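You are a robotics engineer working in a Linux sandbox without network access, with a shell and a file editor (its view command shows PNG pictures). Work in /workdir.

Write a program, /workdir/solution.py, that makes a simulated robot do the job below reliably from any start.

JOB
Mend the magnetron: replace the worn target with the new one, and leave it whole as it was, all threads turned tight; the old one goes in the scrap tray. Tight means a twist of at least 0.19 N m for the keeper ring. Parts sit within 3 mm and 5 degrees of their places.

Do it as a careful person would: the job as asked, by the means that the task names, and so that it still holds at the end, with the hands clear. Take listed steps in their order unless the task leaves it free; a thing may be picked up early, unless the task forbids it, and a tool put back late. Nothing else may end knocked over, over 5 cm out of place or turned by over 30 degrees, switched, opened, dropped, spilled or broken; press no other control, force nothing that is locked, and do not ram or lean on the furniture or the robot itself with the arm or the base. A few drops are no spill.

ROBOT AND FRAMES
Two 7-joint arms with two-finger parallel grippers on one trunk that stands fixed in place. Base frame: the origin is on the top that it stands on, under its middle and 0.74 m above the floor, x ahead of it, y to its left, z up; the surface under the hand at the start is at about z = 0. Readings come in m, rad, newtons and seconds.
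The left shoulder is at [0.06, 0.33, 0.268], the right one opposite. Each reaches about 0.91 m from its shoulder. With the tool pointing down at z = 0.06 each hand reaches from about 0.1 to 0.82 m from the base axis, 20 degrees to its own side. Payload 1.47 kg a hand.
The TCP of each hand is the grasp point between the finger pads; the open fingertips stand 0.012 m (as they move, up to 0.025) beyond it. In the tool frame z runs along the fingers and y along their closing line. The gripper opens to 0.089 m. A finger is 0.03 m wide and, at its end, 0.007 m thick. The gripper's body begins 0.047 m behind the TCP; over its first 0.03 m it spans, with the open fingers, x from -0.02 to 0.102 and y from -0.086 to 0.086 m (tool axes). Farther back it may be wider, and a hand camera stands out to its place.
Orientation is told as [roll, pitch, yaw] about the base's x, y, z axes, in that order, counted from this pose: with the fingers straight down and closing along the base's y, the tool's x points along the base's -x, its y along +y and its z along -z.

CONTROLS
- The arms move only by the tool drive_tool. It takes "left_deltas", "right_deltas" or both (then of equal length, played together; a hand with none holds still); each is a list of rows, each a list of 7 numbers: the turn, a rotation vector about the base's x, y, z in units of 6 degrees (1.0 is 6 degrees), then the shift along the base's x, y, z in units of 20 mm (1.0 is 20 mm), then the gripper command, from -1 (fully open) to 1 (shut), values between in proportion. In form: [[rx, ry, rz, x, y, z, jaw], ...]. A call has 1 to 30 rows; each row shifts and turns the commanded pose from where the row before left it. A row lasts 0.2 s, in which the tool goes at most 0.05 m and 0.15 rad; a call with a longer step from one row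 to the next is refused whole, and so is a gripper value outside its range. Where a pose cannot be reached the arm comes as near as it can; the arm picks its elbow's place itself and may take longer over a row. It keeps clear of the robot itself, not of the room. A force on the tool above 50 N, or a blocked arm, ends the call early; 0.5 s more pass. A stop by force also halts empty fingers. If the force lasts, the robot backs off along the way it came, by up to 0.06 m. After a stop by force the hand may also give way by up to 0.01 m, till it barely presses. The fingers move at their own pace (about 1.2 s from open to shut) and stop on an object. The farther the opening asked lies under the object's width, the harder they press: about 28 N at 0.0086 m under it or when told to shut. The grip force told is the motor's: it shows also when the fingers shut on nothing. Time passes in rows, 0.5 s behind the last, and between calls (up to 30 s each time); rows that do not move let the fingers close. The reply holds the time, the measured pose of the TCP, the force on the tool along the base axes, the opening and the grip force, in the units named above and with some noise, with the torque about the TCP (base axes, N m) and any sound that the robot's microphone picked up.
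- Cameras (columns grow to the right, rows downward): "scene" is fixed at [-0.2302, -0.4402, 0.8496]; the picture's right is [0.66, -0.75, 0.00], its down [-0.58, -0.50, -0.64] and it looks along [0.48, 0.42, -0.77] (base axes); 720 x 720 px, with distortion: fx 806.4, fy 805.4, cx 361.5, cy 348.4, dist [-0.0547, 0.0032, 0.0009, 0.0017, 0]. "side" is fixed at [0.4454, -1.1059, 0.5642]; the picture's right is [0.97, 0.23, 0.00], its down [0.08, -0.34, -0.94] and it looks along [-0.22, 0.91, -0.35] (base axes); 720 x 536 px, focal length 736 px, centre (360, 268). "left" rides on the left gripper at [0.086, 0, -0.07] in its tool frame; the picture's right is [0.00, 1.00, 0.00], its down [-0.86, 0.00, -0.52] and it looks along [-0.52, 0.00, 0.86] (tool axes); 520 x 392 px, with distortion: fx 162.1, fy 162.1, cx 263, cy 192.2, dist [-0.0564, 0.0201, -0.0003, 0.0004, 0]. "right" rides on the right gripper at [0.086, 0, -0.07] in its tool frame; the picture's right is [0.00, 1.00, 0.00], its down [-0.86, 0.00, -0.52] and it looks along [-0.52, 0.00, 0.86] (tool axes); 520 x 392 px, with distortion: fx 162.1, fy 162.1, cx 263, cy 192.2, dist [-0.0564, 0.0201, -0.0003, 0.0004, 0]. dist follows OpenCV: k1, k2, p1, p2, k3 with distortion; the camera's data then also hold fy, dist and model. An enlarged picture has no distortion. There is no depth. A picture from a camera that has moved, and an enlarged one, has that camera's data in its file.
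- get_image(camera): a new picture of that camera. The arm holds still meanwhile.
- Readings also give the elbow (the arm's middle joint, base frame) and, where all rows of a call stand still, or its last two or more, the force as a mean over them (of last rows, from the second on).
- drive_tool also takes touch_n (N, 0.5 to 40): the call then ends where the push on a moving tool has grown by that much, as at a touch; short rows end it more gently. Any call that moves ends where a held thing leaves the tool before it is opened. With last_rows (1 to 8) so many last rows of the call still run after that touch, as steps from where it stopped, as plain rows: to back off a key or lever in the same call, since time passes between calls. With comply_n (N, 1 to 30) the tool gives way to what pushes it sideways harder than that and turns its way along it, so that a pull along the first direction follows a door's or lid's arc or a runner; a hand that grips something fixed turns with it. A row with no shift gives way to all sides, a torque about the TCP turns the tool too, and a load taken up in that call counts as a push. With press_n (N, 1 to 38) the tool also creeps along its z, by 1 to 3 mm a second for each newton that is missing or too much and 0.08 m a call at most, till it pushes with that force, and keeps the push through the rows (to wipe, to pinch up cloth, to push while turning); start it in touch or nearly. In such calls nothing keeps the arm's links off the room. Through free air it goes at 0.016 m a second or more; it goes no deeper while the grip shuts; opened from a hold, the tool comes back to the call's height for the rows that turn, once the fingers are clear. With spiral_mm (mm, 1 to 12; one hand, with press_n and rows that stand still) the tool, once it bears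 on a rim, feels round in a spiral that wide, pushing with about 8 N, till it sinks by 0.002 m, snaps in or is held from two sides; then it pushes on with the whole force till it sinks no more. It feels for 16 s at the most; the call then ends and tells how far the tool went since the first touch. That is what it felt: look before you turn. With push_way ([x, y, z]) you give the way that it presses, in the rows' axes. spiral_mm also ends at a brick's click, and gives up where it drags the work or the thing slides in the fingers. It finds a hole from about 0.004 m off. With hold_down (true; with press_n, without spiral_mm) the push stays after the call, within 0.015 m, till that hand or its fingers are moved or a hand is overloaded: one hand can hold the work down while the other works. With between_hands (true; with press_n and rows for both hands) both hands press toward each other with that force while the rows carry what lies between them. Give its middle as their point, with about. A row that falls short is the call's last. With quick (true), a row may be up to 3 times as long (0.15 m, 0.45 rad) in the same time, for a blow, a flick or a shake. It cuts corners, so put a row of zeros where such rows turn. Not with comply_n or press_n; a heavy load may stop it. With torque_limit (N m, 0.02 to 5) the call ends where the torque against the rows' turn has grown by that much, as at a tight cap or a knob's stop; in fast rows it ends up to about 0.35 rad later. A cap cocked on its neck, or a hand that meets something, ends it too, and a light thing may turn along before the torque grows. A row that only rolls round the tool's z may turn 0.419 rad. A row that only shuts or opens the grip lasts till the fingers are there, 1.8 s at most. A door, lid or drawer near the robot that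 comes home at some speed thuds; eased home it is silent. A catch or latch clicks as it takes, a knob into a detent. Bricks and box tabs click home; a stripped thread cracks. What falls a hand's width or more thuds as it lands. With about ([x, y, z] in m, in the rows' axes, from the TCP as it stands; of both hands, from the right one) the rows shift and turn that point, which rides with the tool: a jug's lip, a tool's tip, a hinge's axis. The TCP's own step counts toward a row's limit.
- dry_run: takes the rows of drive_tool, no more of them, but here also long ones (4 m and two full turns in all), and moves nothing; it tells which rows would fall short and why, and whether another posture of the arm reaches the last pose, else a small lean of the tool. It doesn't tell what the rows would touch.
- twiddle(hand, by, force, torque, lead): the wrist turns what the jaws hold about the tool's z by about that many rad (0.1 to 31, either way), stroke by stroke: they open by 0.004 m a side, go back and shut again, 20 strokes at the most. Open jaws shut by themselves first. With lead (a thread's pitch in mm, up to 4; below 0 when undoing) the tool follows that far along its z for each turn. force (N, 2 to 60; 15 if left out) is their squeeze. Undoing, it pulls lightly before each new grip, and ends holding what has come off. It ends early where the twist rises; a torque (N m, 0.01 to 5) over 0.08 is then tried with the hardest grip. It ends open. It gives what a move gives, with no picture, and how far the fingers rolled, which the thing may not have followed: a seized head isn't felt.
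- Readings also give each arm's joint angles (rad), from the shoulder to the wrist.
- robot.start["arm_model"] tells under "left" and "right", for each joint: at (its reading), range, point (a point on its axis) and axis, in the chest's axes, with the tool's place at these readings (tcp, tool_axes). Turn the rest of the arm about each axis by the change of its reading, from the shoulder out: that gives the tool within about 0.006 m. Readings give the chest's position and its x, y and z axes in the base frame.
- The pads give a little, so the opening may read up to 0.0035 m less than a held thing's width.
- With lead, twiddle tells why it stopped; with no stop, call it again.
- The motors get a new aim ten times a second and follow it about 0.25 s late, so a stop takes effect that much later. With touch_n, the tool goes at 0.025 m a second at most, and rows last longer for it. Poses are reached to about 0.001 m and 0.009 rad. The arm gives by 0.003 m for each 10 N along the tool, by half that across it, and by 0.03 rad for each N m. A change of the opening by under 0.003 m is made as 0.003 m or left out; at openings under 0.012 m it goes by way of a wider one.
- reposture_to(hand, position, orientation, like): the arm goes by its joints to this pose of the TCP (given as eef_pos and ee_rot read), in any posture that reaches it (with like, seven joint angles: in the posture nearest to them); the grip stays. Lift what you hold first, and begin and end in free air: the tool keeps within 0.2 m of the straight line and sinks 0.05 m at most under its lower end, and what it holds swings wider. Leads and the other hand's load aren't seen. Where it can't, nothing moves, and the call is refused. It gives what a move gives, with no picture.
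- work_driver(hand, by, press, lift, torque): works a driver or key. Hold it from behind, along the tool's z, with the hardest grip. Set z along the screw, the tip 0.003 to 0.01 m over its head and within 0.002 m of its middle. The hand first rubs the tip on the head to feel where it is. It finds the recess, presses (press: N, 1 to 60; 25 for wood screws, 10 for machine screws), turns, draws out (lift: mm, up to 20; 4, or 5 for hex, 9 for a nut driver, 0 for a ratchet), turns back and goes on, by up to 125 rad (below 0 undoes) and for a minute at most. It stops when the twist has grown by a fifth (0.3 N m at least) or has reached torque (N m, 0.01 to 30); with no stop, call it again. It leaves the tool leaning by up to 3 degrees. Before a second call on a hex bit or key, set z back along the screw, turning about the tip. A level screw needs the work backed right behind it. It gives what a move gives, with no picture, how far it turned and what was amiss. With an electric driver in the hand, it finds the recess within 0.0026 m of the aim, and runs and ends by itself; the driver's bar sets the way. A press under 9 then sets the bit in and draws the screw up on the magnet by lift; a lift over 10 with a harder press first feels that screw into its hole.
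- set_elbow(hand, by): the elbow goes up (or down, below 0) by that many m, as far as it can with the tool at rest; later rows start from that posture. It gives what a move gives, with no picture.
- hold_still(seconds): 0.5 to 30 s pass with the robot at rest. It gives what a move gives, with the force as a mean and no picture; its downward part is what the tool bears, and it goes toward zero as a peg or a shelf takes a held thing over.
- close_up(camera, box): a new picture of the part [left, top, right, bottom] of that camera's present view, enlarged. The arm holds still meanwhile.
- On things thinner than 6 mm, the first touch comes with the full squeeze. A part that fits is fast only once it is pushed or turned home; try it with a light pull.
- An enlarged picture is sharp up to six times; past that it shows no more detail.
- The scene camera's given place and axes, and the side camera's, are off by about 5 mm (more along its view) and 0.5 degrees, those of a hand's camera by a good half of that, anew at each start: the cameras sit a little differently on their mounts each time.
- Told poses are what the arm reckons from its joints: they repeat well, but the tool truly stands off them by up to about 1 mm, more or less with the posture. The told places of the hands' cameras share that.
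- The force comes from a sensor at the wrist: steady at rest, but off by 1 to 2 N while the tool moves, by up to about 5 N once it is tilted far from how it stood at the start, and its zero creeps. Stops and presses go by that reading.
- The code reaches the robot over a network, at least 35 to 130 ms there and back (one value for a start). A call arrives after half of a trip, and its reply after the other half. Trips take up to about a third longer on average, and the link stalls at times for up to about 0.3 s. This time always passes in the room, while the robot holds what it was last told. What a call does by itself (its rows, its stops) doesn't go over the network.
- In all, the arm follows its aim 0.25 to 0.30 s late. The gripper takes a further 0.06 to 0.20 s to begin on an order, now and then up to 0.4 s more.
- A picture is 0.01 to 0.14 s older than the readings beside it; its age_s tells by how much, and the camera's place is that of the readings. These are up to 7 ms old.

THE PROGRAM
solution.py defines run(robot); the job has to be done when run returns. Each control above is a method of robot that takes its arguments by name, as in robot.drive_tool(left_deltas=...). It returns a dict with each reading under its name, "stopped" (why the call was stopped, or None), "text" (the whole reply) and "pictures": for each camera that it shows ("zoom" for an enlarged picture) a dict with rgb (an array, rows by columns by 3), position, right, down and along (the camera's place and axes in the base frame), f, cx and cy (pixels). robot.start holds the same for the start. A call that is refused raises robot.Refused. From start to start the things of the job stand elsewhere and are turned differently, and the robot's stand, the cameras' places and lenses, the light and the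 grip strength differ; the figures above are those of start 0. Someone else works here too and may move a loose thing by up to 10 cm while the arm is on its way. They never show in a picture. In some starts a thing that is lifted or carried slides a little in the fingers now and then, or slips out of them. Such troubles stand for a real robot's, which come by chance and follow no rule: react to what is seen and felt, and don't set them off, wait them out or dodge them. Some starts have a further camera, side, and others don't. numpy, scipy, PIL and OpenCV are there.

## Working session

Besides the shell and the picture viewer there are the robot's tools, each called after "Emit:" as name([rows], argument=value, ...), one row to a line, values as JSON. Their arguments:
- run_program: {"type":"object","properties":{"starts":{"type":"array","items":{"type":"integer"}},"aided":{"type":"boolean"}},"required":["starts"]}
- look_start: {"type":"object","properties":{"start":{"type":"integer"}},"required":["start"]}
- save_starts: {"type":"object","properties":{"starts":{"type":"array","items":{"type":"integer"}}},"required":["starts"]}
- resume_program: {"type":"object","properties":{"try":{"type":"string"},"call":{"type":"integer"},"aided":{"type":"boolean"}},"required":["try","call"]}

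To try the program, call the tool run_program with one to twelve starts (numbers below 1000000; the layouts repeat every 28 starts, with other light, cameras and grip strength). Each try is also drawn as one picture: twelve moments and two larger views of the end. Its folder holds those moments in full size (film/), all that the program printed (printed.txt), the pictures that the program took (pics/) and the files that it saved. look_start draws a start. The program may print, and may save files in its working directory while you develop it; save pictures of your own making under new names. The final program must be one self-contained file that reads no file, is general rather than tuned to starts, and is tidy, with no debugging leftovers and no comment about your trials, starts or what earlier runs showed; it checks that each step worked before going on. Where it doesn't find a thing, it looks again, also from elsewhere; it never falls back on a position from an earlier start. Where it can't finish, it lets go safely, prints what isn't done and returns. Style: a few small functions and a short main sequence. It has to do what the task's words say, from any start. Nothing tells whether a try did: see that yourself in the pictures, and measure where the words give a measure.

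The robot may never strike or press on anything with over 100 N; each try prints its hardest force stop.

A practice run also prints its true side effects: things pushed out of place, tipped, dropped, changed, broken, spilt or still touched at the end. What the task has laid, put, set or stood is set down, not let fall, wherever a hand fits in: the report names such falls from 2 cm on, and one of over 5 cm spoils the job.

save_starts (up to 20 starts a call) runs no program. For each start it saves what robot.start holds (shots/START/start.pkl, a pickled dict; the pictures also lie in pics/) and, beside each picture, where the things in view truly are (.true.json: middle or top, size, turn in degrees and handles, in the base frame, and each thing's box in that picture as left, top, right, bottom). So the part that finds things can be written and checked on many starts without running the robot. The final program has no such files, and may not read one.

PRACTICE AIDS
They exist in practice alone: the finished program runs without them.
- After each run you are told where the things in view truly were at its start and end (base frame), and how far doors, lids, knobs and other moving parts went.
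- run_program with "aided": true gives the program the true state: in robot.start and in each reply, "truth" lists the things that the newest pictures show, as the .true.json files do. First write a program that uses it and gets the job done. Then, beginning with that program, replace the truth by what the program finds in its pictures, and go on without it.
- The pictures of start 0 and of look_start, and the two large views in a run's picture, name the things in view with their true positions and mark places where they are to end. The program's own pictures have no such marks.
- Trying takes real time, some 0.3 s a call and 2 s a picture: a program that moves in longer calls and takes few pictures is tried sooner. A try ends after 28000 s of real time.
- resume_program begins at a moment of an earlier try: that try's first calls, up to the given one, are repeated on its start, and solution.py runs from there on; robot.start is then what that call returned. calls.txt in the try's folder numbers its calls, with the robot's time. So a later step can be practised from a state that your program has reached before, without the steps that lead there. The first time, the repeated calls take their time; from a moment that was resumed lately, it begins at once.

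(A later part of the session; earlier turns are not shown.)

```bash
cd /workdir && cat s2/d_things.py s2/e_bench.py
```

```text
# ----------------------------------------------------------------------- things

def attitudes(tilts=(), turns=(0.0,)):
    """Ways in which a thing may lie: upright at each turn, and tilted toward all sides."""
    return ([rotation(UP * turn) for turn in turns]
            + [rotation(tilt * heading(side)) for tilt in tilts for side in around(max(int(24 * np.sin(tilt)), 1))])


@dataclass(eq=False)
class Thing:
    name: str
    shape: Shape
    attitudes: list
    round: bool = True
    floors: tuple = (0.0,)      # heights on which it may stand
    seat: Frame = None          # its place on the magnetron
    frame: Frame = None         # where it was last seen
    lost: bool = True

    def put_at(self, frame):
        self.frame, self.lost = frame, False

    def is_seat(self, frame):
        return self.seat is not None and np.linalg.norm(frame.position - self.seat.position) < 0.006

    @cached_property
    def middle(self):
        return (self.shape.points.min(axis=0) + self.shape.points.max(axis=0)) / 2

    @cached_property
    def radius(self):
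        return np.linalg.norm(self.shape.points - self.middle, axis=1).max()

    @property
    def centre(self):
        return self.frame.place(self.middle)


HOME = (0.002, 0.0013, 0.03)    # how far aside, how high and how tilted a part may sit in its seat


@dataclass(eq=False)
class Part(Thing):
    width: float = 0.0          # between the fingers
    reach: float = 0.006        # how far the fingertips go past half its height
    push_opening: float = 0.0   # of the fingers, when their tips press it home
    leeway: tuple = (0.002, 0.005, 0.09)    # like HOME, before it is made fast
    either_way_up: bool = False
    screwed: bool = False
    grip_side: float = None     # the direction in which it was last gripped, in its own axes


def make_parts():
    """Shutter, chimney, ground shield, keeper ring, worn and new target, with seats in the magnetron's axes."""
    one_sided = attitudes((0.4, 0.8, np.pi / 2, np.pi - 0.8, np.pi - 0.4, np.pi))
    two_sided = attitudes((0.4, 0.8, np.pi / 2))
    return [Part("shutter", SHUTTER, attitudes(turns=around(36)), round=False, width=0.022, reach=-0.003,
                 seat=Frame(np.array([0, -0.0654, 0.101]), rotation(UP * np.pi / 2))),
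            Part("chimney", CHIMNEY, two_sided, seat=Frame(0.075 * UP), width=0.052, either_way_up=True, leeway=HOME),
            Part("ground shield", SHIELD, one_sided, seat=Frame(0.032 * UP), width=0.059, reach=0.002,
                 push_opening=0.034),
            Part("keeper ring", RING, one_sided, seat=Frame(0.0547 * UP), width=0.051, screwed=True),
            Part("worn target", WORN_TARGET, one_sided, seat=Frame(0.06 * UP), width=0.038, either_way_up=True),
            Part("new target", NEW_TARGET, two_sided, seat=Frame(0.06 * UP), width=0.038, either_way_up=True,
                 floors=(0.0, STAND_HEIGHT), leeway=(0.0013, 0.003, 0.06))]


# -------------------------------------------------------------------- the bench

CELL = 0.005
CORNER = np.array([-0.05, -0.80])
GRID = lattice(CORNER[0] + CELL * np.arange(150), CORNER[1] + CELL * np.arange(320)).reshape(150, 320, 3)


def signed_distance(blocked):
    return CELL * (ndimage.distance_transform_edt(~blocked) - ndimage.distance_transform_edt(blocked))


def bare_top(view):
    """Where a whole picture shows the blue top; the white gripper body tells the colour cast."""
    logs = np.log(cv2.GaussianBlur(view.rgb, (0, 0), 0.8) + 8)
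    tints = logs[..., ::2] - logs[..., 1:2]
    red, blue = np.moveaxis(tints - np.median(tints[-40:, 180:340], axis=(0, 1)), -1, 0)
    bluish = blue - red > 0.2
    if not bluish.any():
        return bluish
    depth, hue, light = (a - np.median(a[bluish]) for a in (np.log(np.maximum(blue - red, 1e-3)),
                                                           np.arctan2(blue, -red), logs[..., 1]))
    patches, _ = ndimage.label(ndimage.binary_opening((depth > -1.2) & (abs(hue) < 0.4) & (light > -0.7), iterations=2))
    return (patches > 0) & (np.bincount(patches.ravel())[patches] > 2000)


def free_cells(views):
    """The cells of the grid that some picture shows bare."""
    free = np.zeros(GRID.shape[:2], bool)
    for view in views:
        pixels, eye = view.project(GRID), view.camera.position
        free |= ((apart(GRID, eye) < 1.6 * eye[2]) & view.inside(pixels)
                 & (sample(bare_top(view).astype(np.float32), pixels) > 0.9))
    return ndimage.binary_closing(ndimage.binary_opening(free))


class Relief:
    """How high things stand over each millimetre of the bench, with a tight and with a roomy margin."""

    def __init__(self, things, clutter):
        heights = cv2.resize(clutter.astype(np.float32), None, fx=5, fy=5)
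        for thing in things:
            points = thing.frame.place(thing.shape.skin)
            np.maximum.at(heights, self.cells(points), points[:, 2] + 0.0005)
        self.tight, self.roomy = (cv2.dilate(heights, cv2.getStructuringElement(cv2.MORPH_ELLIPSE, (size, size)))
                                  for size in (3, 19))
        self.covered = self.tight[self.cells(GRID)] > 0

    def cells(self, points):
        index = np.clip(np.round(1000 * (points[..., :2] - CORNER)) + 2, 0, 5 * np.array(GRID.shape[:2]) - 1)
        return index[..., 0].astype(int), index[..., 1].astype(int)

    def gap(self, points, roomy=False):
        """How far a body of points (..., n, 3) can sink before it touches."""
        return np.min(points[..., 2] - (self.roomy if roomy else self.tight)[self.cells(points)], axis=-1)


def lack(need, have):
    return np.maximum(need - have, 0)


class Bench:
    """What is known of the top and of the things on it."""

    def __init__(self):
        self.parts = make_parts()
        self.magnetron = Thing("magnetron", WHOLE_MAGNETRON, attitudes(turns=around(36)), round=False)
        self.tray = Thing("scrap tray", TRAY, attitudes(turns=around(36)[:9]), round=False)
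        self.stand = Thing("new target on its stand", STAND + NEW_TARGET.moved(z=1000 * STAND_HEIGHT), attitudes())
        self.free = np.zeros(GRID.shape[:2], bool)
        self.clutter = np.zeros(GRID.shape[:2])

    def others(self, without):
        return [thing for thing in (self.magnetron, self.tray, self.stand, *self.parts)
                if thing is not without and not thing.lost]

    def rivals(self, thing):
        """The known things that a search might take for this one."""
        return [other for other in self.others(thing) if type(other) is type(thing) and not other.is_seat(other.frame)]

    def relief(self, without=None, clutter=True):
        return Relief(self.others(without), clutter * self.clutter)

    def map_clutter(self):
        """What is neither bare nor known counts as an obstacle that rises steeply from its front.

        Off the top may be a wall, whose upstand looks like more of the top.
        """
        known = signed_distance(self.relief(clutter=False).covered) < 0.012
        unknown = ndimage.binary_opening(~self.free & ~known, iterations=3)
        hull = cv2.convexHull(np.int32(np.argwhere(self.free)[:, ::-1]))
        top = cv2.fillConvexPoly(np.zeros(self.free.shape, np.uint8), hull, 1)
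        top = ndimage.binary_erosion(top, np.ones((2 * round(0.11 / CELL) + 1, 3)))
        x = GRID[..., 0]
        behind_front = x - np.maximum.accumulate(np.where(unknown & (x > 0.15), CORNER[0], x), axis=0)
        depth = np.maximum(ndimage.maximum_filter1d(behind_front, 21, axis=1), -signed_distance(~self.free))
        self.clutter = np.where(top | (x < 0.1), unknown * np.minimum(0.05 + 2.5 * depth, 0.27), 0.6)

    def in_tray(self, part):
        inside = self.tray.frame.local(part.centre)
        return not part.lost and np.max(abs(inside[:2])) < 0.045 and inside[2] < 0.025

    def parking(self, part, shoulder):
        """Bare places near the magnetron with room for the hand, there and on the way; the best first."""
        room = signed_distance(~self.free | self.relief(part).covered)
        span, way = apart(GRID, shoulder), self.magnetron.frame.position - GRID
        tightness = lack(0.13, signed_distance(self.clutter > 0)).astype(np.float32)
        costs = (np.linalg.norm(way, axis=-1) + 10 * (lack(0.29, span) + lack(span, 0.62) + lack(0.13, GRID[..., 0]))
                 + 20 * lack(part.radius + 0.02, room) + 3 * lack(part.radius + 0.045, room) + 3 * tightness
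                 + sum(sample(tightness, ((GRID + share * way)[..., :2] - CORNER)[..., ::-1] / CELL)
                       for share in (0.25, 0.5, 0.75)))
        spots = GRID.reshape(-1, 3)
        level = rotation(UP * part.frame.turn)
        return [Frame(spots[k] - at_height(level @ part.middle, 0), level)
                for k in best_few(spots, -costs.ravel(), 3, 0.04)]


def resting_frames(thing, views, spots, step, relief):
    """Frames in which the thing might rest with its middle over one of the spots, and how well each is seen."""
    frames, scores = [], []
    for axes in thing.attitudes:
        frame = Frame(-axes @ thing.middle, axes)
        body = frame.place(thing.shape.points[::len(thing.shape.points) // 100 + 1])
        level = spots - UP * body[:, 2].min()
        rise = -relief.gap(body + level[:, None])
        shifts = np.vstack([level[rise < 0.03] + UP * floor for floor in thing.floors]
                           + [(level + UP * rise[:, None])[rise > 0.002]])
        score = scan(thing.shape, frame, shifts, views, step) * (1 - 0.1 * np.sin(frame.tilt))
        for k in best_few(shifts, score, 3, 0.02):
            frames.append(frame.nudged(shifts[k]))
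            scores.append(score[k])
    return frames, np.array(scores)
```

```bash
cd /workdir && cat s2/f_hand.py s2/g_find.py
```

```text
# --------------------------------------------------------------------- the hand

POINTING_DOWN = np.diag([-1.0, 1.0, -1.0])
FULL_OPENING = 0.089
PLAY = 0.011            # by how much open fingers are wider than a part


def tip_length(opening):
    """How far the fingertips stand beyond the TCP; the fingers swing on 55 mm links."""
    return np.sqrt(0.055 ** 2 - (opening / 2 - 0.009) ** 2) - 0.030


@cache
def fingers(width):
    """Points on the fingers, from open to shut on this width, in tool axes."""
    ys = width / 2 + np.linspace(0.002, 0.008 + PLAY / 2, 5)
    return lattice(steps(0.015, 0.003), [*ys, *-ys], tip_length(width) - np.array([0, 0.012, 0.024]))


@cache
def hand_body(width):
    """Points on the finger links, the gripper's body, its camera and the wrist, in tool axes."""
    links = [lattice(steps(0.02, 0.008), np.array([-1, 1]) * ((width + PLAY) / 2 + out), [tip_length(width) - back])
             for out, back in ((0.012, 0.03), (0.02, 0.036), (0.031, 0.045), (0.042, 0.053))]
    wrist = [0.05 * heading(around(16)) - UP * back for back in (0.075, 0.12, 0.18, 0.25)]
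    return np.vstack([*links, *wrist, lattice([-0.02, 0, 0.02], steps(0.06, 0.01), [-0.047]),
                      lattice(np.linspace(0.03, 0.108, 9), steps(0.024, 0.008), [-0.047])])


@dataclass
class Pose:
    """A tool pose. The yaw is not wrapped; the lean is a rotation vector in tool axes."""
    position: np.ndarray
    yaw: float
    lean: np.ndarray = field(default_factory=lambda: np.zeros(3))

    @cached_property
    def frame(self):
        return Frame(self.position, rotation(UP * self.yaw) @ POINTING_DOWN @ rotation(self.lean))

    @staticmethod
    def of(frame, yaw_near):
        yaw = yaw_near + wrap(Frame(frame.position, frame.axes @ POINTING_DOWN).turn - yaw_near)
        lean = Rotation.from_matrix(frame.seen_from(Pose(frame.position, yaw).frame).axes).as_rotvec()
        return Pose(frame.position, yaw, lean)

    def shifted(self, shift, turn=0.0):
        return Pose(self.position + shift, self.yaw + turn, self.lean)

    def at(self, z):
        return Pose(at_height(self.position, z), self.yaw, self.lean)

    def angle_to(self, other):
        return abs(other.yaw - self.yaw) + np.linalg.norm(other.lean - self.lean)

    def line_to(self, goal, step, turn_step):
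        """Evenly spaced poses from here (left out) to the goal."""
        count = max(np.linalg.norm(goal.position - self.position) / step, self.angle_to(goal) / turn_step, 1)
        return [Pose(self.position + share * (goal.position - self.position), self.yaw + share * (goal.yaw - self.yaw),
                     self.lean + share * (goal.lean - self.lean))
                for share in np.linspace(0, 1, int(np.ceil(count - 1e-6)) + 1)[1:]]


class Hand:
    """One arm with its gripper and camera."""

    def __init__(self, robot, name):
        self.robot, self.name, self.reply = robot, name, robot.start
        self.side = 1 if name == "left" else -1
        self.shoulder, self.other_shoulder = (at_height(robot.start["arm_model"][arm]["point"][0], 0.0)
                                              for arm in ("left", "right")[::self.side])
        self.aim, self.opening, self.sounds = self.pose, FULL_OPENING, ""
        self.load = self.hold = None        # the part that it carries, and its frame in tool axes
        self.lens = View(robot.start["pictures"][name])
        self.mount, self.mount_error = self.lens.told.seen_from(self.pose.frame), np.zeros(6)

    def reading(self, key):
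        return np.array(self.reply[f"{self.name}_{key}"], dtype=float)

    @property
    def position(self):
        return self.reading("eef_pos")

    @property
    def pose(self):
        axes = Rotation.from_euler("xyz", self.reading("ee_rot")).as_matrix() @ POINTING_DOWN
        roll = self.side * self.reading("joint angles")[6]
        return Pose.of(Frame(self.position, axes), self.easy_yaw(self.position) + roll)

    def easy_yaw(self, position):
        """The yaw at which the wrist is in the middle of its range."""
        return bearing(position - self.shoulder) + np.pi

    def stance(self, frame):
        return Pose.of(frame, self.easy_yaw(frame.position))

    def strain(self, pose):
        """A cost that grows toward the ends of the wrist's range and of the arm's reach, and near the robot."""
        roll = abs(pose.yaw - self.easy_yaw(pose.position))
        span = apart(pose.frame.place(-0.247 * UP), self.shoulder)
        room = apart(pose.frame.place(hand_body(0.06)), self.other_shoulder).min()
        return (0.02 * roll + lack(roll, 2.4)
                + 20 * (lack(span, 0.69) + lack(0.2, span) + lack(0.11, room) + lack(0.05, pose.position[0])))

    def outline(self):
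        """Points on the hand with its load, or on the empty hand at any opening, in tool axes."""
        widths = [self.load.width] if self.load else np.linspace(0, FULL_OPENING - PLAY, 4)
        load = [self.hold.place(self.load.shape.skin[::23])] if self.load else []
        return np.vstack([*map(fingers, widths), *map(hand_body, widths), *load])

    def rows(self, poses):
        jaw = float(np.clip(1 - 2 * self.opening / FULL_OPENING, -1, 1))
        rows = []
        for a, b in zip([self.aim] + poses, poses):
            turn = Rotation.from_matrix(b.frame.axes @ a.frame.axes.T).as_rotvec() / np.radians(6)
            shift = (np.round(b.position, 4) - np.round(a.position, 4)) / 0.02
            rows.append([*map(float, turn), *map(float, shift), jaw])
        return {f"{self.name}_deltas": rows}

    def drive(self, poses, **options):
        """Run through the poses. Returns False if the move ended on the way."""
        for first in range(0, len(poses), 30):
            chunk = poses[first:first + 30]
            self.reply = self.robot.drive_tool(**self.rows(chunk), **options)
            self.sounds += self.reply["text"]
            if self.reply["stopped"] or "out of reach" in self.reply["text"] or "press_n" in options:
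                self.aim = self.pose
                if self.load and "left the tool" in str(self.reply["stopped"]):
                    raise Mishap("it slipped out of the fingers")
                return False
            self.aim = chunk[-1]
        return True

    def move(self, goal, speed=0.1, turn_speed=0.7, **options):
        return self.drive(self.aim.line_to(goal, speed / 5, turn_speed / 5), **options)

    def feel_down(self, z, speed, force):
        """Go down to z, or until the tool touches something. Returns how far above z it stopped."""
        before = self.aim
        if not self.move(before.at(z), speed, touch_n=force):
            self.aim = before.at(self.position[2])
        return self.position[2] - z

    def settle(self, position):
        """Nudge the aim until the tool is measured over the position; the joints move in small steps."""
        for _ in range(4):
            miss = at_height(position - self.position, 0)
            if np.linalg.norm(miss) < 0.0004:
                break
            self.drive([self.aim.shifted(miss * (1.0 if np.linalg.norm(miss) > 0.001 else 0.6))] * 2)

    def route(self, goal, relief):
        """The way to the goal, or to as near above it as is safe: round the shoulders, and just over all things."""
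        way = [self.aim] + self.aim.line_to(goal, 0.007, 0.047)
        for shoulder in (self.shoulder, self.other_shoulder):
            outward = np.array([at_height(pose.position, 0) - shoulder for pose in way])
            spans = np.linalg.norm(outward, axis=1)
            detours = lack(np.minimum(0.24, np.linspace(spans[0], spans[-1], len(way))), spans)
            way = [pose.shifted(unit(out) * detour) for pose, out, detour in zip(way, outward, detours)]
        outline, clearance = self.outline(), 0.013 if self.load else 0.02
        needs = [pose.position[2] + clearance - relief.gap(pose.frame.place(outline), roomy=True) for pose in way]
        needs = np.maximum(ndimage.maximum_filter1d(needs, 5), min(self.aim.position[2], goal.position[2]))
        needs[[0, -1]] = np.maximum(needs[[0, -1]], [self.aim.position[2], goal.position[2]])
        index = np.arange(len(way))
        heights = np.max(needs - 0.007 * abs(index - index[:, None]), axis=1)
        corners = [pose.at(z) for pose, z in zip(way, heights)]
        return corners[:-1:3] + [corners[-1], goal.at(needs[-1])]

    def reaches(self, poses):
        try:
            return "every row is in reach" in self.robot.dry_run(**self.rows(poses))["text"]
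        except self.robot.Refused:
            return False

    def go_to_best(self, options, relief):
        """Travel to the cheapest option in reach and return it; each is (cost, pose, poses to follow, ...)."""
        costs = np.array([cost + max(map(self.strain, [pose, *later])) for cost, pose, later, *_ in options])
        for _ in range(min(len(options), 50)):
            best = np.argmin(costs)
            _, goal, later, *_ = options[best]
            way = self.route(goal, relief)
            low = max(pose.position[2] for pose in way) < 0.45
            if low and self.reaches(way[:-2:len(way) // 12 + 1] + way[-2:] + later) and self.follow(way):
                return options[best]
            costs += [0.3 * (goal.angle_to(pose) < 0.3 and apart(goal.position, pose.position) < 0.03)
                      for _, pose, *_ in options]
            costs[best] = np.inf
        raise Mishap("the hand cannot get there")

    def follow(self, way):
        """Go along a route, then put the elbow back up. Returns False if the arm fell short."""
        poses = [pose for a, b in zip([self.aim] + way, way) for pose in a.line_to(b, 0.031, 0.145)]
        arrived = self.drive(poses) or np.linalg.norm(self.position - way[-1].position) < 0.004
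        if not arrived and self.reply["stopped"]:
            raise Mishap("the arm was held up")
        if abs(self.reading("joint angles")[4]) > 0.2 and np.linalg.norm(self.aim.lean) < 0.2:
            self.reply = self.robot.set_elbow(hand=self.name, by=0.3)
        return arrived

    def rise(self, relief):
        self.follow(self.route(self.aim.shifted(0.03 * UP), relief))

    def grip(self, opening):
        self.opening, self.load = opening, None
        self.drive([self.aim] * 2)

    def grips(self, part):
        return abs(self.reading("width") - part.width + 0.0005) < 0.003

    def rest(self):
        self.reply = self.robot.hold_still(seconds=0.5)

    def look(self):
        return View(self.robot.get_image(camera=self.name)["pictures"][self.name], self.mount_error)

    def look_closely(self, point, radius):
        """An enlarged picture of what lies within the radius of the point."""
        self.lens.camera = self.pose.frame @ self.mount
        pixels = self.lens.project(point + radius * unit(lattice(*[(-1, 0, 1)] * 3)))
        size = np.array(self.lens.rgb.shape[1::-1])
        box = size * np.clip(np.max(np.ptp(pixels, axis=0) / size), 1 / 6, 1)
        corner = np.clip((pixels.min(axis=0) + pixels.max(axis=0) - box) / 2, 0, size - box)
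        reply = self.robot.close_up(camera=self.name, box=[int(v) for v in (*corner, *(corner + box))])
        return View(reply["pictures"]["zoom"], self.mount_error)


# ---------------------------------------------------------------------- finding

LOOKOUT_HEIGHT = 0.31
SEEN = 0.5              # the share of a thing's edges that must show


def stand_aside(hand, bench):
    """Swing the idle right arm out to its side, and turn the bulge of its shoulder away from the work."""
    goal = at_height(hand.shoulder + 0.52 * heading(hand.side * np.pi / 2), 0.34)
    roll = np.clip(hand.aim.yaw - hand.easy_yaw(hand.position), -2.4, 2.4)
    hand.follow(hand.route(Pose(goal, hand.easy_yaw(goal) + roll), bench.relief()))
    with suppress(hand.robot.Refused):
        hand.robot.reposture_to(hand=hand.name, position=hand.position.tolist(),
                                orientation=hand.reading("ee_rot").tolist(),
                                like=[1.3, -0.2, -2.8, *hand.reading("joint angles")[3:].tolist()])


def hover(hand, bench, point, yaw):
    """Bring the empty hand to about this point and yaw."""
    relief, outline, options = bench.relief(), hand.outline(), []
    for turn, shift in product(steps(1.5, 0.3), [np.zeros(3), *(0.04 * heading(around(6))), *(0.09 * heading(around(6)))]):
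        pose = hand.stance(Pose(point + shift, yaw + turn).frame)
        climb = lack(0.02, relief.gap(pose.frame.place(outline), roomy=True))
        options.append((abs(turn) + 8 * np.linalg.norm(shift) + 6 * climb, pose, []))
    hand.go_to_best(options, relief)


def look_around(hand, bench, point, radius, stations):
    """Close pictures of a point from stations, each a turn of the wrist and a height above the point."""
    hand.opening = FULL_OPENING
    easy, views = hand.easy_yaw(point), []
    for turn, height in stations[::-1 if hand.aim.yaw > easy else 1]:
        hover(hand, bench, point + height * UP, easy + turn)
        views.append(hand.look_closely(point, radius))
    return views


def overview(hand, bench, turn=0.0):
    """Whole pictures of the bench from two places, looking both ways."""
    hand.opening = FULL_OPENING
    views = []
    for y, yaw in ((0.17, 0), (0.17, np.pi), (-0.15, np.pi), (-0.15, 0)):
        hover(hand, bench, np.array([0.28, y + 0.1 * turn, LOOKOUT_HEIGHT]), yaw + turn)
        views.append(hand.look())
    return views


def see(hand, thing, guess):
    """The thing's frame from one close look, or None if it is not about where it was expected."""
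    frame, support = measure(thing, guess, [hand.look_closely(guess.place(thing.middle), thing.radius + 0.015)])
    return frame if support > SEEN else None


def examine(hand, bench, thing, guess):
    """Look at a place from two sides. Returns the frame in which the thing rests there, or None."""
    point, relief = guess.place(thing.middle), bench.relief(thing, clutter=False)
    views = look_around(hand, bench, point, thing.radius + 0.025, [(-0.9, 0.11), (0.9, 0.11)])
    spots = at_height(point, 0) + lattice(steps(0.015, 0.0025), steps(0.015, 0.0025))
    frames, scores = resting_frames(thing, views, spots, 0.0025, relief)
    fits = [measure(thing, frame, views) for frame in [guess] + [frames[k] for k in np.argsort(-scores)[:6]]]
    for frame, support in sorted(fits, key=lambda fit: -fit[1]):
        body = frame.place(thing.shape.skin)
        heights = [relief.gap(body), *(body[:, 2].min() - floor for floor in thing.floors)]
        if support > SEEN and (thing.is_seat(frame) or np.min(np.abs(heights)) < 0.004):
            return frame
    return None


def calibrate(hand, bench, magnetron, guess):
    """Measure the magnetron's frame and the error of the camera's mount together. Returns the frame, or None."""
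    views = look_around(hand, bench, guess.position + 0.01 * UP, 0.125, [(-1.2, 0.17), (0.0, 0.21), (1.2, 0.17)])
    shifts = lattice(steps(0.01, 0.002), steps(0.01, 0.002))
    guess = guess.nudged(shifts[np.argmax(scan(magnetron.shape, guess, shifts, views, 0.004))])
    seen = [(view, *magnetron.shape.edges(guess, view.camera.position)) for view in views]

    def layout(x):
        frame = guess.nudged(x[6:9], x[9] * UP)
        for view in views:
            view.correct(x[:6])
        return [(view, frame.place(points), tangents @ frame.axes.T) for view, points, tangents in seen]

    spread = np.array([0.003] * 3 + [0.005] * 3 + [0.005, 0.005, 0.0, 0.05])
    x, support = match_edges(layout, spread, (16, 12, 9, 6, 4, 3, 2.5, 2.5))
    if support < 0.6:
        return None
    hand.mount_error = x[:6]
    return guess.nudged(x[6:9], x[9] * UP)


def lookouts(hand, bench, thing, views):
    """Ever wider sets of pictures in which a thing may show, each with the cells to be searched."""
    if thing.frame is not None:
        point = at_height(thing.centre, 0.01)
        yield look_around(hand, bench, point, 0.14, [(-1.2, 0.2), (0.0, 0.2), (1.2, 0.2)]), apart(GRID, point) < 0.14
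    for turn in (0.0, 0.7, -0.7):
        views = views or overview(hand, bench, turn)
        inset = -signed_distance(~free_cells(views))
        yield views, (inset > thing.radius / 2 - 0.03) & (inset < 0.1)
        views = None


def guesses(hand, bench, thing, views):
    """Frames in which a lost thing may lie, the likeliest first."""
    if thing.seat is not None and apart(thing.frame.position, thing.seat.position) < 0.03:
        yield thing.seat
    mapped = isinstance(thing, Part)
    for pictures, cells in lookouts(hand, bench, thing, views):
        cells &= (apart(GRID, hand.shoulder) < 0.78) & (GRID[..., 0] > 0.02)
        cells &= signed_distance(bench.clutter > (0 if mapped else 0.5)) > 0.025
        for other in bench.rivals(thing):
            cells &= apart(GRID, other.centre) > 0.7 * other.radius
        relief = bench.relief(thing, clutter=False)
        alone = signed_distance(relief.covered) > thing.radius / 2
        for region in filter(np.any, (cells & alone, cells & ~alone)):
            frames, scores = resting_frames(thing, pictures, GRID[region], CELL, relief)
            for k in best_few(np.array([frame.place(thing.middle) for frame in frames]), scores, 3, 0.02):
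                yield frames[k]


def find(hand, bench, thing, views=None, check=None):
    """Search for a thing until a close look confirms it; with views, as a part of the survey."""
    thing.lost = True
    for guess in guesses(hand, bench, thing, views):
        if views:
            thing.put_at(guess)
            bench.map_clutter()
            thing.lost = True
        try:
            frame = (check or examine)(hand, bench, thing, guess)
        except Mishap:
            continue
        if frame is not None:
            return thing.put_at(frame)
    raise Failure(f"the {thing.name} was not found")


def locate(hand, bench, thing):
    """Look at a thing that is in view, and search for it if it is not where it was."""
    frame = see(hand, thing, thing.frame)
    thing.put_at(frame) if frame else find(hand, bench, thing)


def survey(hand, bench):
    """Find the magnetron, the tray and the new target, and map the rest of the bench."""
    views = overview(hand, bench)
    bench.free = free_cells(views)
    bench.map_clutter()
    find(hand, bench, bench.magnetron, views, calibrate)
    bench.magnetron.shape = BARE_MAGNETRON
    for part in bench.parts:
        part.seat = bench.magnetron.frame @ part.seat
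    *fitted, new = bench.parts
    for part in fitted:
        part.put_at(part.seat)
    for view in views:
        view.correct(hand.mount_error)
    bench.free = free_cells(views)
    find(hand, bench, bench.tray, views)
    find(hand, bench, bench.stand, views)
    bench.stand.shape = STAND
    new.put_at(bench.stand.frame.nudged(STAND_HEIGHT * UP))
    bench.map_clutter()
```

```bash
cd /workdir && cat s2/h_handle.py s2/i_steps.py s2/z_dev.py exp_drop.py
```

```text
# --------------------------------------------------------------------- handling

LEANS = (0, 0.08, -0.08, 0.16, -0.16, 0.3, -0.3, 0.45, -0.45, 0.75, 1.1)    # a positive one lifts the camera
CARRY_HEIGHT = 0.033


def righting_lean(part, hold):
    """The lean of the tool at which a part held like this is upright."""
    x, y, z = hold.axes[:, 2] * (-1 if part.either_way_up and hold.axes[2, 2] > 0 else 1)
    return np.array([-y, np.arctan2(x, -z), 0])


def crowding(pose, width, relief):
    """A cost for how near the hand comes to other things; infinite if more than the fingers would touch."""
    body = pose.frame.place(hand_body(width))
    if relief.gap(body) < 0.003:
        return np.inf
    return (min(0.5, 30 * lack(0.01, relief.gap(body, roomy=True)))
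            + min(0.1, 10 * lack(0, relief.gap(pose.frame.place(fingers(width)), roomy=True))))


def grasp_option(hand, part, relief, side, lean, shift):
    """The cost and pose of a grasp across the part's side direction, as deep as the surroundings allow."""
    closing, axis = part.frame.axes @ heading(side), part.frame.axes[:, 2]
    if abs(closing[2]) > 0.25:
        return np.inf, None
    down = unit(closing * closing[2] - UP)
    axes = np.column_stack([np.cross(closing, down), closing, down]) @ rotation([0, lean, 0])
    along, half, tip = abs(axis @ axes[:, 2]), part.middle[2], tip_length(part.width)
    waist, reach = part.frame.place(half * UP), part.reach + 0.008 * (1 - along)
    frame = Frame(waist + axes @ [shift, 0, reach - tip], axes)
    frame = frame.nudged(UP * lack(-0.0005, relief.gap(frame.place(fingers(part.width)))))
    x, _, z = frame.local(waist)
    overlap = tip - z + half * along
    if abs(x) > 0.013 or overlap < 0.002:
        return np.inf, None
    pose, righting = hand.stance(frame), righting_lean(part, part.frame.seen_from(frame))[1]
    cost = (2 * lack(1, overlap / (reach + half * along)) + abs(lean) + 2 * abs(closing[2]) + 30 * abs(x)
            + 0.5 * abs(righting) + 4 * abs(righting - np.clip(righting, min(LEANS), max(LEANS)))
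            + 0.1 * abs(wrap(side - (side if part.grip_side is None else part.grip_side))))
    return cost + crowding(pose, part.width, relief), pose


def approach(hand, bench, part):
    """Hover over the part, looking for it if need be. Returns the pose in which to grasp it."""
    for _ in range(4):
        if part.lost:
            find(hand, bench, part)
        relief, options = bench.relief(part), []
        for grasp in product(around(36 if part.round else 2), LEANS, (0, 0.006, -0.006, 0.011, -0.011)):
            cost, pose = grasp_option(hand, part, relief, *grasp)
            if np.isfinite(cost):
                options.append((cost, pose.shifted(0.03 * UP), [pose], grasp))
        hand.opening = part.width + PLAY
        *_, grasp = hand.go_to_best(options, bench.relief())
        before, frame = part.frame, see(hand, part, part.frame)
        if frame is None:
            part.lost = True
            continue
        part.put_at(frame)
        cost, pose = grasp_option(hand, part, relief, *grasp)
        if np.isfinite(cost) and frame.seen_from(before).tilt < 0.1 and hand.aim.angle_to(pose) < 0.3:
            part.grip_side = grasp[0]
            return pose
    raise Mishap("it does not show clearly")


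def close_on(hand, bench, part, pose):
    """Go down round the part and shut the fingers on it."""
    hand.move(pose.at(hand.aim.position[2]))
    hand.settle(pose.position)
    if hand.feel_down(pose.position[2], 0.02, 4) < 0.003:
        hand.grip(0)
        if hand.grips(part):
            return
        hand.grip(part.width + PLAY)
    hand.rise(bench.relief())
    part.grip_side = (part.grip_side or 0) + 1.0
    raise Mishap("the fingers did not get round it")


def check_hold(hand):
    """See how the part now sits in the fingers."""
    frame = see(hand, hand.load, hand.pose.frame @ hand.hold)
    if not hand.grips(hand.load):
        raise Mishap("it slipped out of the fingers")
    if frame is not None:
        hand.hold = frame.seen_from(hand.pose.frame)


def pick(hand, bench, part):
    """Take the part and lift it straight out of where it sits."""
    close_on(hand, bench, part, approach(hand, bench, part))
    hand.load, hand.hold, hand.sounds = part, part.frame.seen_from(hand.pose.frame), ""
    outline = hand.pose.frame.place(hand.outline())
    rise = max(0.013 - bench.relief(part).gap(outline, roomy=True), CARRY_HEIGHT - outline[:, 2].min())
    hand.move(hand.aim.shifted(rise * UP), 0.02)
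    check_hold(hand)


def placing_pose(hand, place, yaw, relief):
    """The pose in which the held part, as upright as the hand can lean, or else the fingertips come to rest."""
    part = hand.load
    lean = np.clip(righting_lean(part, hand.hold), [-0.3, min(LEANS), 0], [0.3, max(LEANS), 0])
    tool = Pose(np.zeros(3), yaw, lean).frame
    held = tool @ hand.hold
    foot = at_height(held.place(part.middle), held.place(part.shape.points)[:, 2].min())
    tool = tool.nudged(at_height(place.place(part.middle), place.position[2]) - foot)
    return hand.stance(tool.nudged(UP * lack(0, relief.gap(tool.place(fingers(part.width))))))


def matching_yaw(hand, place):
    """The yaw of the tool at which the held part is turned like the place."""
    return hand.pose.yaw + wrap(place.turn - (hand.pose.frame @ hand.hold).turn)


def put(hand, bench, places, keyed=False):
    """Carry the held part to one of the places, lower it there by feel and let go."""
    part, relief, options = hand.load, bench.relief(hand.load), []
    for (rank, place), turn in product(enumerate(places), [0.0] if keyed else wrap(around(36))):
        pose = placing_pose(hand, place, matching_yaw(hand, place) + turn, relief)
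        cost = 0.3 * rank + 0.1 * abs(turn) + crowding(pose, part.width, relief)
        if np.isfinite(cost):
            options.append((cost, pose.shifted(lack(CARRY_HEIGHT, place.position[2]) * UP), [pose], place))
    *_, place = hand.go_to_best(options, relief)
    check_hold(hand)
    pose = placing_pose(hand, place, matching_yaw(hand, place) if keyed else hand.aim.yaw, relief)
    hand.move(pose.at(hand.aim.position[2]), 0.03)
    hand.settle(pose.position)
    above = hand.aim
    hand.feel_down(pose.position[2] - 0.003, 0.01, 4)
    if hand.position[2] > pose.position[2] + 0.005 and place is part.seat:
        hand.drive([hand.aim] * 2, press_n=8, spiral_mm=3, push_way=[0, 0, -1])
    if hand.position[2] > pose.position[2] + 0.005:
        hand.move(above, 0.02)
        bench.free &= apart(GRID, place.place(part.middle)) > part.radius
        raise Mishap("it does not go down")
    release(hand, bench, place)


def release(hand, bench, place):
    """Open the fingers, so that the part settles on the place, and draw them up."""
    part, held = hand.load, hand.pose.frame @ hand.hold
    part.put_at(held.nudged(UP * (place.position[2] + 0.001 - held.place(part.shape.points)[:, 2].min())))
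    hand.grip(part.width + PLAY)
    hand.rise(bench.relief())


def park(hand, bench):
    part = hand.load
    part.frame = hand.pose.frame @ hand.hold
    put(hand, bench, bench.parking(part, hand.shoulder))


def empty_hand(hand, bench):
    """Set down what is still in the fingers, or note that it is gone."""
    part = hand.load
    if part:
        hand.rest()
        hand.rest()
        if hand.grips(part):
            return park(hand, bench)
        part.frame, part.lost = hand.pose.frame @ hand.hold, True
        hand.grip(part.width + PLAY)
        hand.rise(bench.relief())


# ------------------------------------------------------------------- the thread

PITCH = 0.001
TIGHT = 0.30            # N m


def loosening_stroke(hand, sweep):
    """Turn the ring out by one stroke. Returns True if it then follows a light pull."""
    hand.move(hand.aim.shifted(0, sweep), turn_speed=1.0)
    hand.rest()
    down, force = hand.aim, hand.reading("ft_force")[2]
    hand.move(down.shifted(0.003 * UP), 0.01)
    hand.rest()
    free = hand.reading("ft_force")[2] > min(force, 0) - 2.5 and hand.reading("ft_force")[2] > -3.5
    hand.move(down, 0.01)
    return free


def tightening_stroke(hand, sweep):
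    """Turn the ring in by one stroke. Returns True once it has taken the full twist."""
    hand.move(hand.aim.shifted(-0.001 * UP))
    hand.rest()
    zero = hand.reading("torque")[2]
    if hand.move(hand.aim.shifted(0, sweep), turn_speed=0.8, torque_limit=0.2):
        return False
    twists = []
    while len(twists) < 12 and max(twists, default=0) < TIGHT:
        hand.move(hand.aim.shifted(0, -0.04))
        hand.rest()
        twists.append(hand.reading("torque")[2] - zero)
    return max(twists) > 0.8 * TIGHT


def turn_ring(hand, bench, ring, way, stroke):
    """Turn the ring (way 1 undoes it) stroke by stroke, in the widest sweep for which the hand has room."""
    grasp = Pose(ring.frame.place((ring.middle[2] - ring.reach + tip_length(ring.width)) * UP), 0.0)
    relief, options = bench.relief(ring), []
    for half, yaw in product((0.96, 0.7, 0.45), hand.easy_yaw(grasp.position) + steps(2, 0.2)):
        poses = [grasp.shifted(0, yaw + way * turn) for turn in np.linspace(-half, half, 9)]
        cost = max(crowding(pose, ring.width, relief) for pose in poses) - 2 * half
        if np.isfinite(cost):
            options.append((cost, poses[0].shifted(0.03 * UP), poses, 2 * way * half))
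    hand.opening = ring.width + PLAY
    _, _, (first, *_), sweep = hand.go_to_best(options, bench.relief())
    close_on(hand, bench, ring, first)
    start = hand.aim
    for _ in range(int(6 * TAU / abs(sweep))):
        finished = stroke(hand, sweep)
        hand.grip(ring.width + PLAY)
        lead = PITCH * sweep / TAU * UP
        start, ring.frame = start.shifted(lead), ring.frame.nudged(lead)
        if finished:
            return hand.rise(bench.relief())
        hand.move(hand.aim.at(start.position[2]))
        hand.move(start, turn_speed=2.0)
        hand.grip(0)
        if not hand.grips(ring):
            break
    hand.grip(ring.width + PLAY)
    hand.rise(bench.relief())
    raise Mishap("its thread does not run")


def loosen(hand, bench, ring):
    if ring.screwed:
        if ring.lost:
            find(hand, bench, ring)
        if ring.is_seat(ring.frame):
            turn_ring(hand, bench, ring, 1, loosening_stroke)
        ring.screwed = False


# ---------------------------------------------------------------------- the job

def confirm_seated(hand, bench, part, limits=HOME):
    """Look from two sides whether the part sits in its seat."""
    aside, height, tilt = limits
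    views = look_around(hand, bench, part.seat.place(part.middle), part.radius + 0.015, [(-0.7, 0.07), (0.7, 0.07)])
    frame, support = measure(part, part.seat.nudged(height * UP), views)
    part.frame, part.lost = frame if support > SEEN else part.seat, support <= SEEN
    off = part.frame.seen_from(part.seat)
    if (part.lost or np.linalg.norm(off.position[:2]) > aside or off.position[2] > height or off.tilt > tilt
            or not part.round and abs(off.turn) > 0.06):
        raise Mishap("it does not sit in its place")


def take_off(hand, bench, part):
    loosen(hand, bench, part)
    pick(hand, bench, part)
    park(hand, bench)
    locate(hand, bench, part)
    if apart(part.centre, bench.magnetron.frame.position) < 0.1:
        raise Mishap("it is still on the magnetron")


def locate_tray(hand, bench):
    frame = examine(hand, bench, bench.tray, bench.tray.frame)
    if frame is None:
        return find(hand, bench, bench.tray)
    bench.tray.put_at(frame)


def scrap(hand, bench, part):
    locate_tray(hand, bench)
    try:
        pick(hand, bench, part)
    except Mishap:
        if hand.load is None and bench.in_tray(part):
            return
        raise
    shifts = [np.zeros(3), *(0.018 * heading(around(4)))]
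    put(hand, bench, [Frame(bench.tray.frame.place(shift + TRAY_FLOOR * UP)) for shift in shifts])
    locate(hand, bench, part)
    locate_tray(hand, bench)
    if not bench.in_tray(part):
        raise Mishap("it is not in the tray")


def fit(hand, bench, part):
    pick(hand, bench, part)
    if np.linalg.norm(righting_lean(part, hand.hold)) > 0.35:
        raise Mishap("it has to be set upright first")
    put(hand, bench, [part.seat], keyed=not part.round)
    confirm_seated(hand, bench, part, part.leeway)


def screw_on(hand, bench, ring):
    loosen(hand, bench, ring)
    fit(hand, bench, ring)
    ring.screwed = True
    turn_ring(hand, bench, ring, -1, tightening_stroke)
    confirm_seated(hand, bench, ring)


def press_on(hand, bench, part):
    """Fit the part, then push on its top with the fingertips until it snaps home."""
    fit(hand, bench, part)
    top = part.seat.position[2] + 2 * part.middle[2] + tip_length(part.push_opening)
    pushes = [Pose(at_height(part.seat.position, top), hand.aim.yaw + turn) for turn in steps(3, 0.3)]
    hand.go_to_best([(0.1 * hand.aim.angle_to(pose), pose, [pose.at(top - 0.01)]) for pose in pushes], bench.relief())
    hand.grip(part.push_opening)
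    above = hand.aim
    hand.feel_down(top, 0.015, 4)
    home = "snap" in hand.sounds
    while not home and hand.position[2] > top - 0.004 and hand.aim.position[2] > top - 0.025:
        hand.move(hand.aim.shifted(-0.002 * UP), 0.005)
        home = "snap" in hand.sounds or hand.reading("ft_force")[2] > 36
    hand.move(above, 0.03)
    confirm_seated(hand, bench, part)
    if not home:
        raise Mishap("it did not snap home")


def persist(hand, bench, step, part):
    """Do a step, beginning anew with an empty hand after each mishap."""
    for _ in range(8):
        try:
            empty_hand(hand, bench)
            return step(hand, bench, part)
        except Mishap as mishap:
            print(f"{part.name}: {mishap}")
    raise Failure(f"the {part.name} went wrong too often")


def withdraw(hand, bench):
    """Set down what the hand still holds, and lift it clear."""
    try:
        empty_hand(hand, bench)
    except Mishap:
        if hand.load:
            width, hand.load = hand.load.width, None
            hand.feel_down(0.0, 0.015, 4)
            hand.grip(width + PLAY)
    hand.move(hand.aim.at(max(hand.aim.position[2], 0.26)))


def run(robot):
    hand, bench = Hand(robot, "left"), Bench()
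    shutter, chimney, shield, ring, worn, new = bench.parts
    todo = [(take_off, shutter), (take_off, chimney), (take_off, shield), (take_off, ring), (scrap, worn),
            (fit, new), (screw_on, ring), (press_on, shield), (fit, chimney), (press_on, shutter)]
    try:
        stand_aside(Hand(robot, "right"), bench)
        survey(hand, bench)
        while todo:
            persist(hand, bench, *todo[0])
            todo.pop(0)
        print("The magnetron is mended.")
    except (Failure, Mishap, robot.Refused) as failure:
        print(f"Stopped: {failure}. Not done:",
              "; ".join(f"{step.__name__.replace('_', ' ')} the {part.name}" for step, part in todo))
    withdraw(hand, bench)


# ---- development aids (not in the final program)
import os, pickle, functools, traceback, time as _time
_LOG = open('log.txt', 'w'); _S = dict(n=0, tag=[], truth={}, call=0)
np.set_printoptions(suppress=True, linewidth=200)
def _log(*a): print(*a, file=_LOG, flush=True)
def _fmt(f):
    return None if f is None else f"[{' '.join(f'{1000*v:.1f}' for v in f.position)}] tilt {np.degrees(f.tilt):.1f} turn {np.degrees(f.turn):.1f}"
class _Proxy:
    def __init__(self, robot): self._r = robot; self.start = robot.start; self.Refused = robot.Refused
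    def __getattr__(self, name):
        def call(**kw):
            _S['call'] += 1
            try: r = getattr(self._r, name)(**kw)
            except self.Refused as e: _log('   REFUSED', name, e); raise
            opts = ' '.join(f'{k}={v}' for k, v in kw.items() if not k.endswith('deltas'))
            rows = next((len(v) for k, v in kw.items() if k.endswith('deltas')), '')
            h = 'right' if 'right_deltas' in kw or kw.get('hand') == 'right' else 'left'
            if name == 'dry_run':
                if 'every row is in reach' not in r['text']: _log('   dry', r['text'][:160].replace('\n', ' '))
            elif name in ('get_image', 'close_up'):
                _S['n'] += 1; os.makedirs('data', exist_ok=True)
                for t in r.get('truth') or []: _S['truth'][t['name']] = t
                pickle.dump(dict(picture=list(r['pictures'].values())[0], truth=r.get('truth'), tag=' '.join(_S['tag']), mount_error=_S['hand'].mount_error, pose=_S['hand'].pose.frame.position), open(f"data/{_S['n']:03d}.pkl", 'wb'))
                _log(f"   #{_S['call']} pic {_S['n']}")
            else:
                extra = [l for l in r['text'].split('\n') if not l.startswith(('clock', 'left_', 'right_', 'chest', 'left joints', 'right joints', 'stops so far'))]
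                _log(f"   #{_S['call']} {r['clock']} {name[:5]} {rows} p={r[h+'_eef_pos']} r={r[h+'_ee_rot']} F={r[h+'_ft_force']} T={r[h+'_torque']} w={r[h+'_width']} g={r[h+'_finger_force']}", opts, ' | '.join(extra)[:260])
            return r
        return call
def _wrap(name):
    f = globals()[name]
    @functools.wraps(f)
    def g(*a, **k):
        things = [x.name for x in a if isinstance(x, Thing)]
        for x in a:
            if isinstance(x, Hand) and x.name == 'left': _S['hand'] = x
            if isinstance(x, Bench): _S['bench'] = x
        _S['tag'].append(' '.join([name] + things * (len(_S['tag']) == 0 or name in ('find',))))
        _log('==', ' > '.join(_S['tag']), *[_fmt(x) for x in a if isinstance(x, Frame)])
        try:
            r = f(*a, **k)
            if name in ('examine', 'calibrate'): _log('->', name, _fmt(r), 'mount', np.round(1000 * _S['hand'].mount_error, 1))
            if name == 'survey': pickle.dump(dict(free=a[1].free, clutter=a[1].clutter, frames={t.name: (t.frame.position, t.frame.axes) for t in a[1].others(None)}), open('bench.pkl', 'wb'))
            return r
        except (Mishap, Failure) as e: _log('!!', name, type(e).__name__, e); raise
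        finally: _S['tag'].pop()
    globals()[name] = g
for _n in 'survey find examine calibrate overview approach close_on check_hold pick put release park empty_hand turn_ring confirm_seated take_off scrap fit screw_on press_on withdraw'.split(): _wrap(_n)
_measure = measure
def measure(thing, guess, views):
    f, s = _measure(thing, guess, views); t = _S['truth'].get(thing.name.replace(' on its stand', ''))
    d = ' '.join(f'{1000*v:.1f}' for v in f.position - guess.position)
    _log(f'measure {thing.name}: {_fmt(f)} s={s:.2f} d=({d})', '' if not t else f"| true {t['centre']} z{t['foot_top_z']} yaw {t['yaw']} tilt {t['tilt']}")
    return f, s
_rest = resting_frames
def resting_frames(thing, views, spots, step, relief):
    f, s = _rest(thing, views, spots, step, relief)
    if step > 0.004: _log('cands', len(spots), *[f'{_fmt(f[k])} {s[k]:.2f};' for k in best_few(np.array([x.place(thing.middle) for x in f]), s, 3, 0.02)])
    return f, s
_match = match_edges
def match_edges(layout, spread, reaches):
    x, s = _match(layout, spread, reaches)
    if len(spread) == 10: _log('calibration', np.round(1000 * x, 1), round(s, 2))
    return x, s
_best = Hand.go_to_best
def _go(self, options, relief):
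    o = _best(self, options, relief); p = o[2][0] if o[2] else o[1]
    _log(f'chose cost {o[0]:.2f} strain {self.strain(p):.2f} of {len(options)} at {np.round(p.position, 4)} yaw {p.yaw:.2f} lean {np.round(p.lean, 2)}', *[np.round(x, 3) for x in o[3:] if not isinstance(x, Frame)])
    return o
Hand.go_to_best = _go
_run = run
def run(robot):
    try: _run(_Proxy(robot))
    except Exception: _log(traceback.format_exc()); print(traceback.format_exc()[-1200:])
    _log('cpu', _time.process_time())


_follow = Hand.follow
def _dropping(self, way):
    if 'rng' not in _S: _S['rng'] = np.random.default_rng(int(self.robot.start['pictures']['left']['rgb'][::7, ::7].sum())); _S['drops'] = 0
    rng = _S['rng']
    poses = [pose for a, b in zip([self.aim] + way, way) for pose in a.line_to(b, 0.031, 0.145)]
    if self.load and _S['drops'] < 3 and 4 < len(poses) <= 30 and rng.random() < 0.3:
        _S['drops'] += 1; k = int(rng.integers(0, len(poses) - 3))
        rows = self.rows(poses[:k + 3])
        for row in rows['left_deltas'][k:]: row[6] = float(1 - 2 * (self.load.width + 0.008) / FULL_OPENING)
        _log('!! INJECT', self.load.name, k, len(poses)); print('injected drop:', self.load.name)
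        self.reply = self.robot.drive_tool(**rows); self.aim = self.pose
        raise Mishap("it slipped out of the fingers")
    return _follow(self, way)
Hand.follow = _dropping
```

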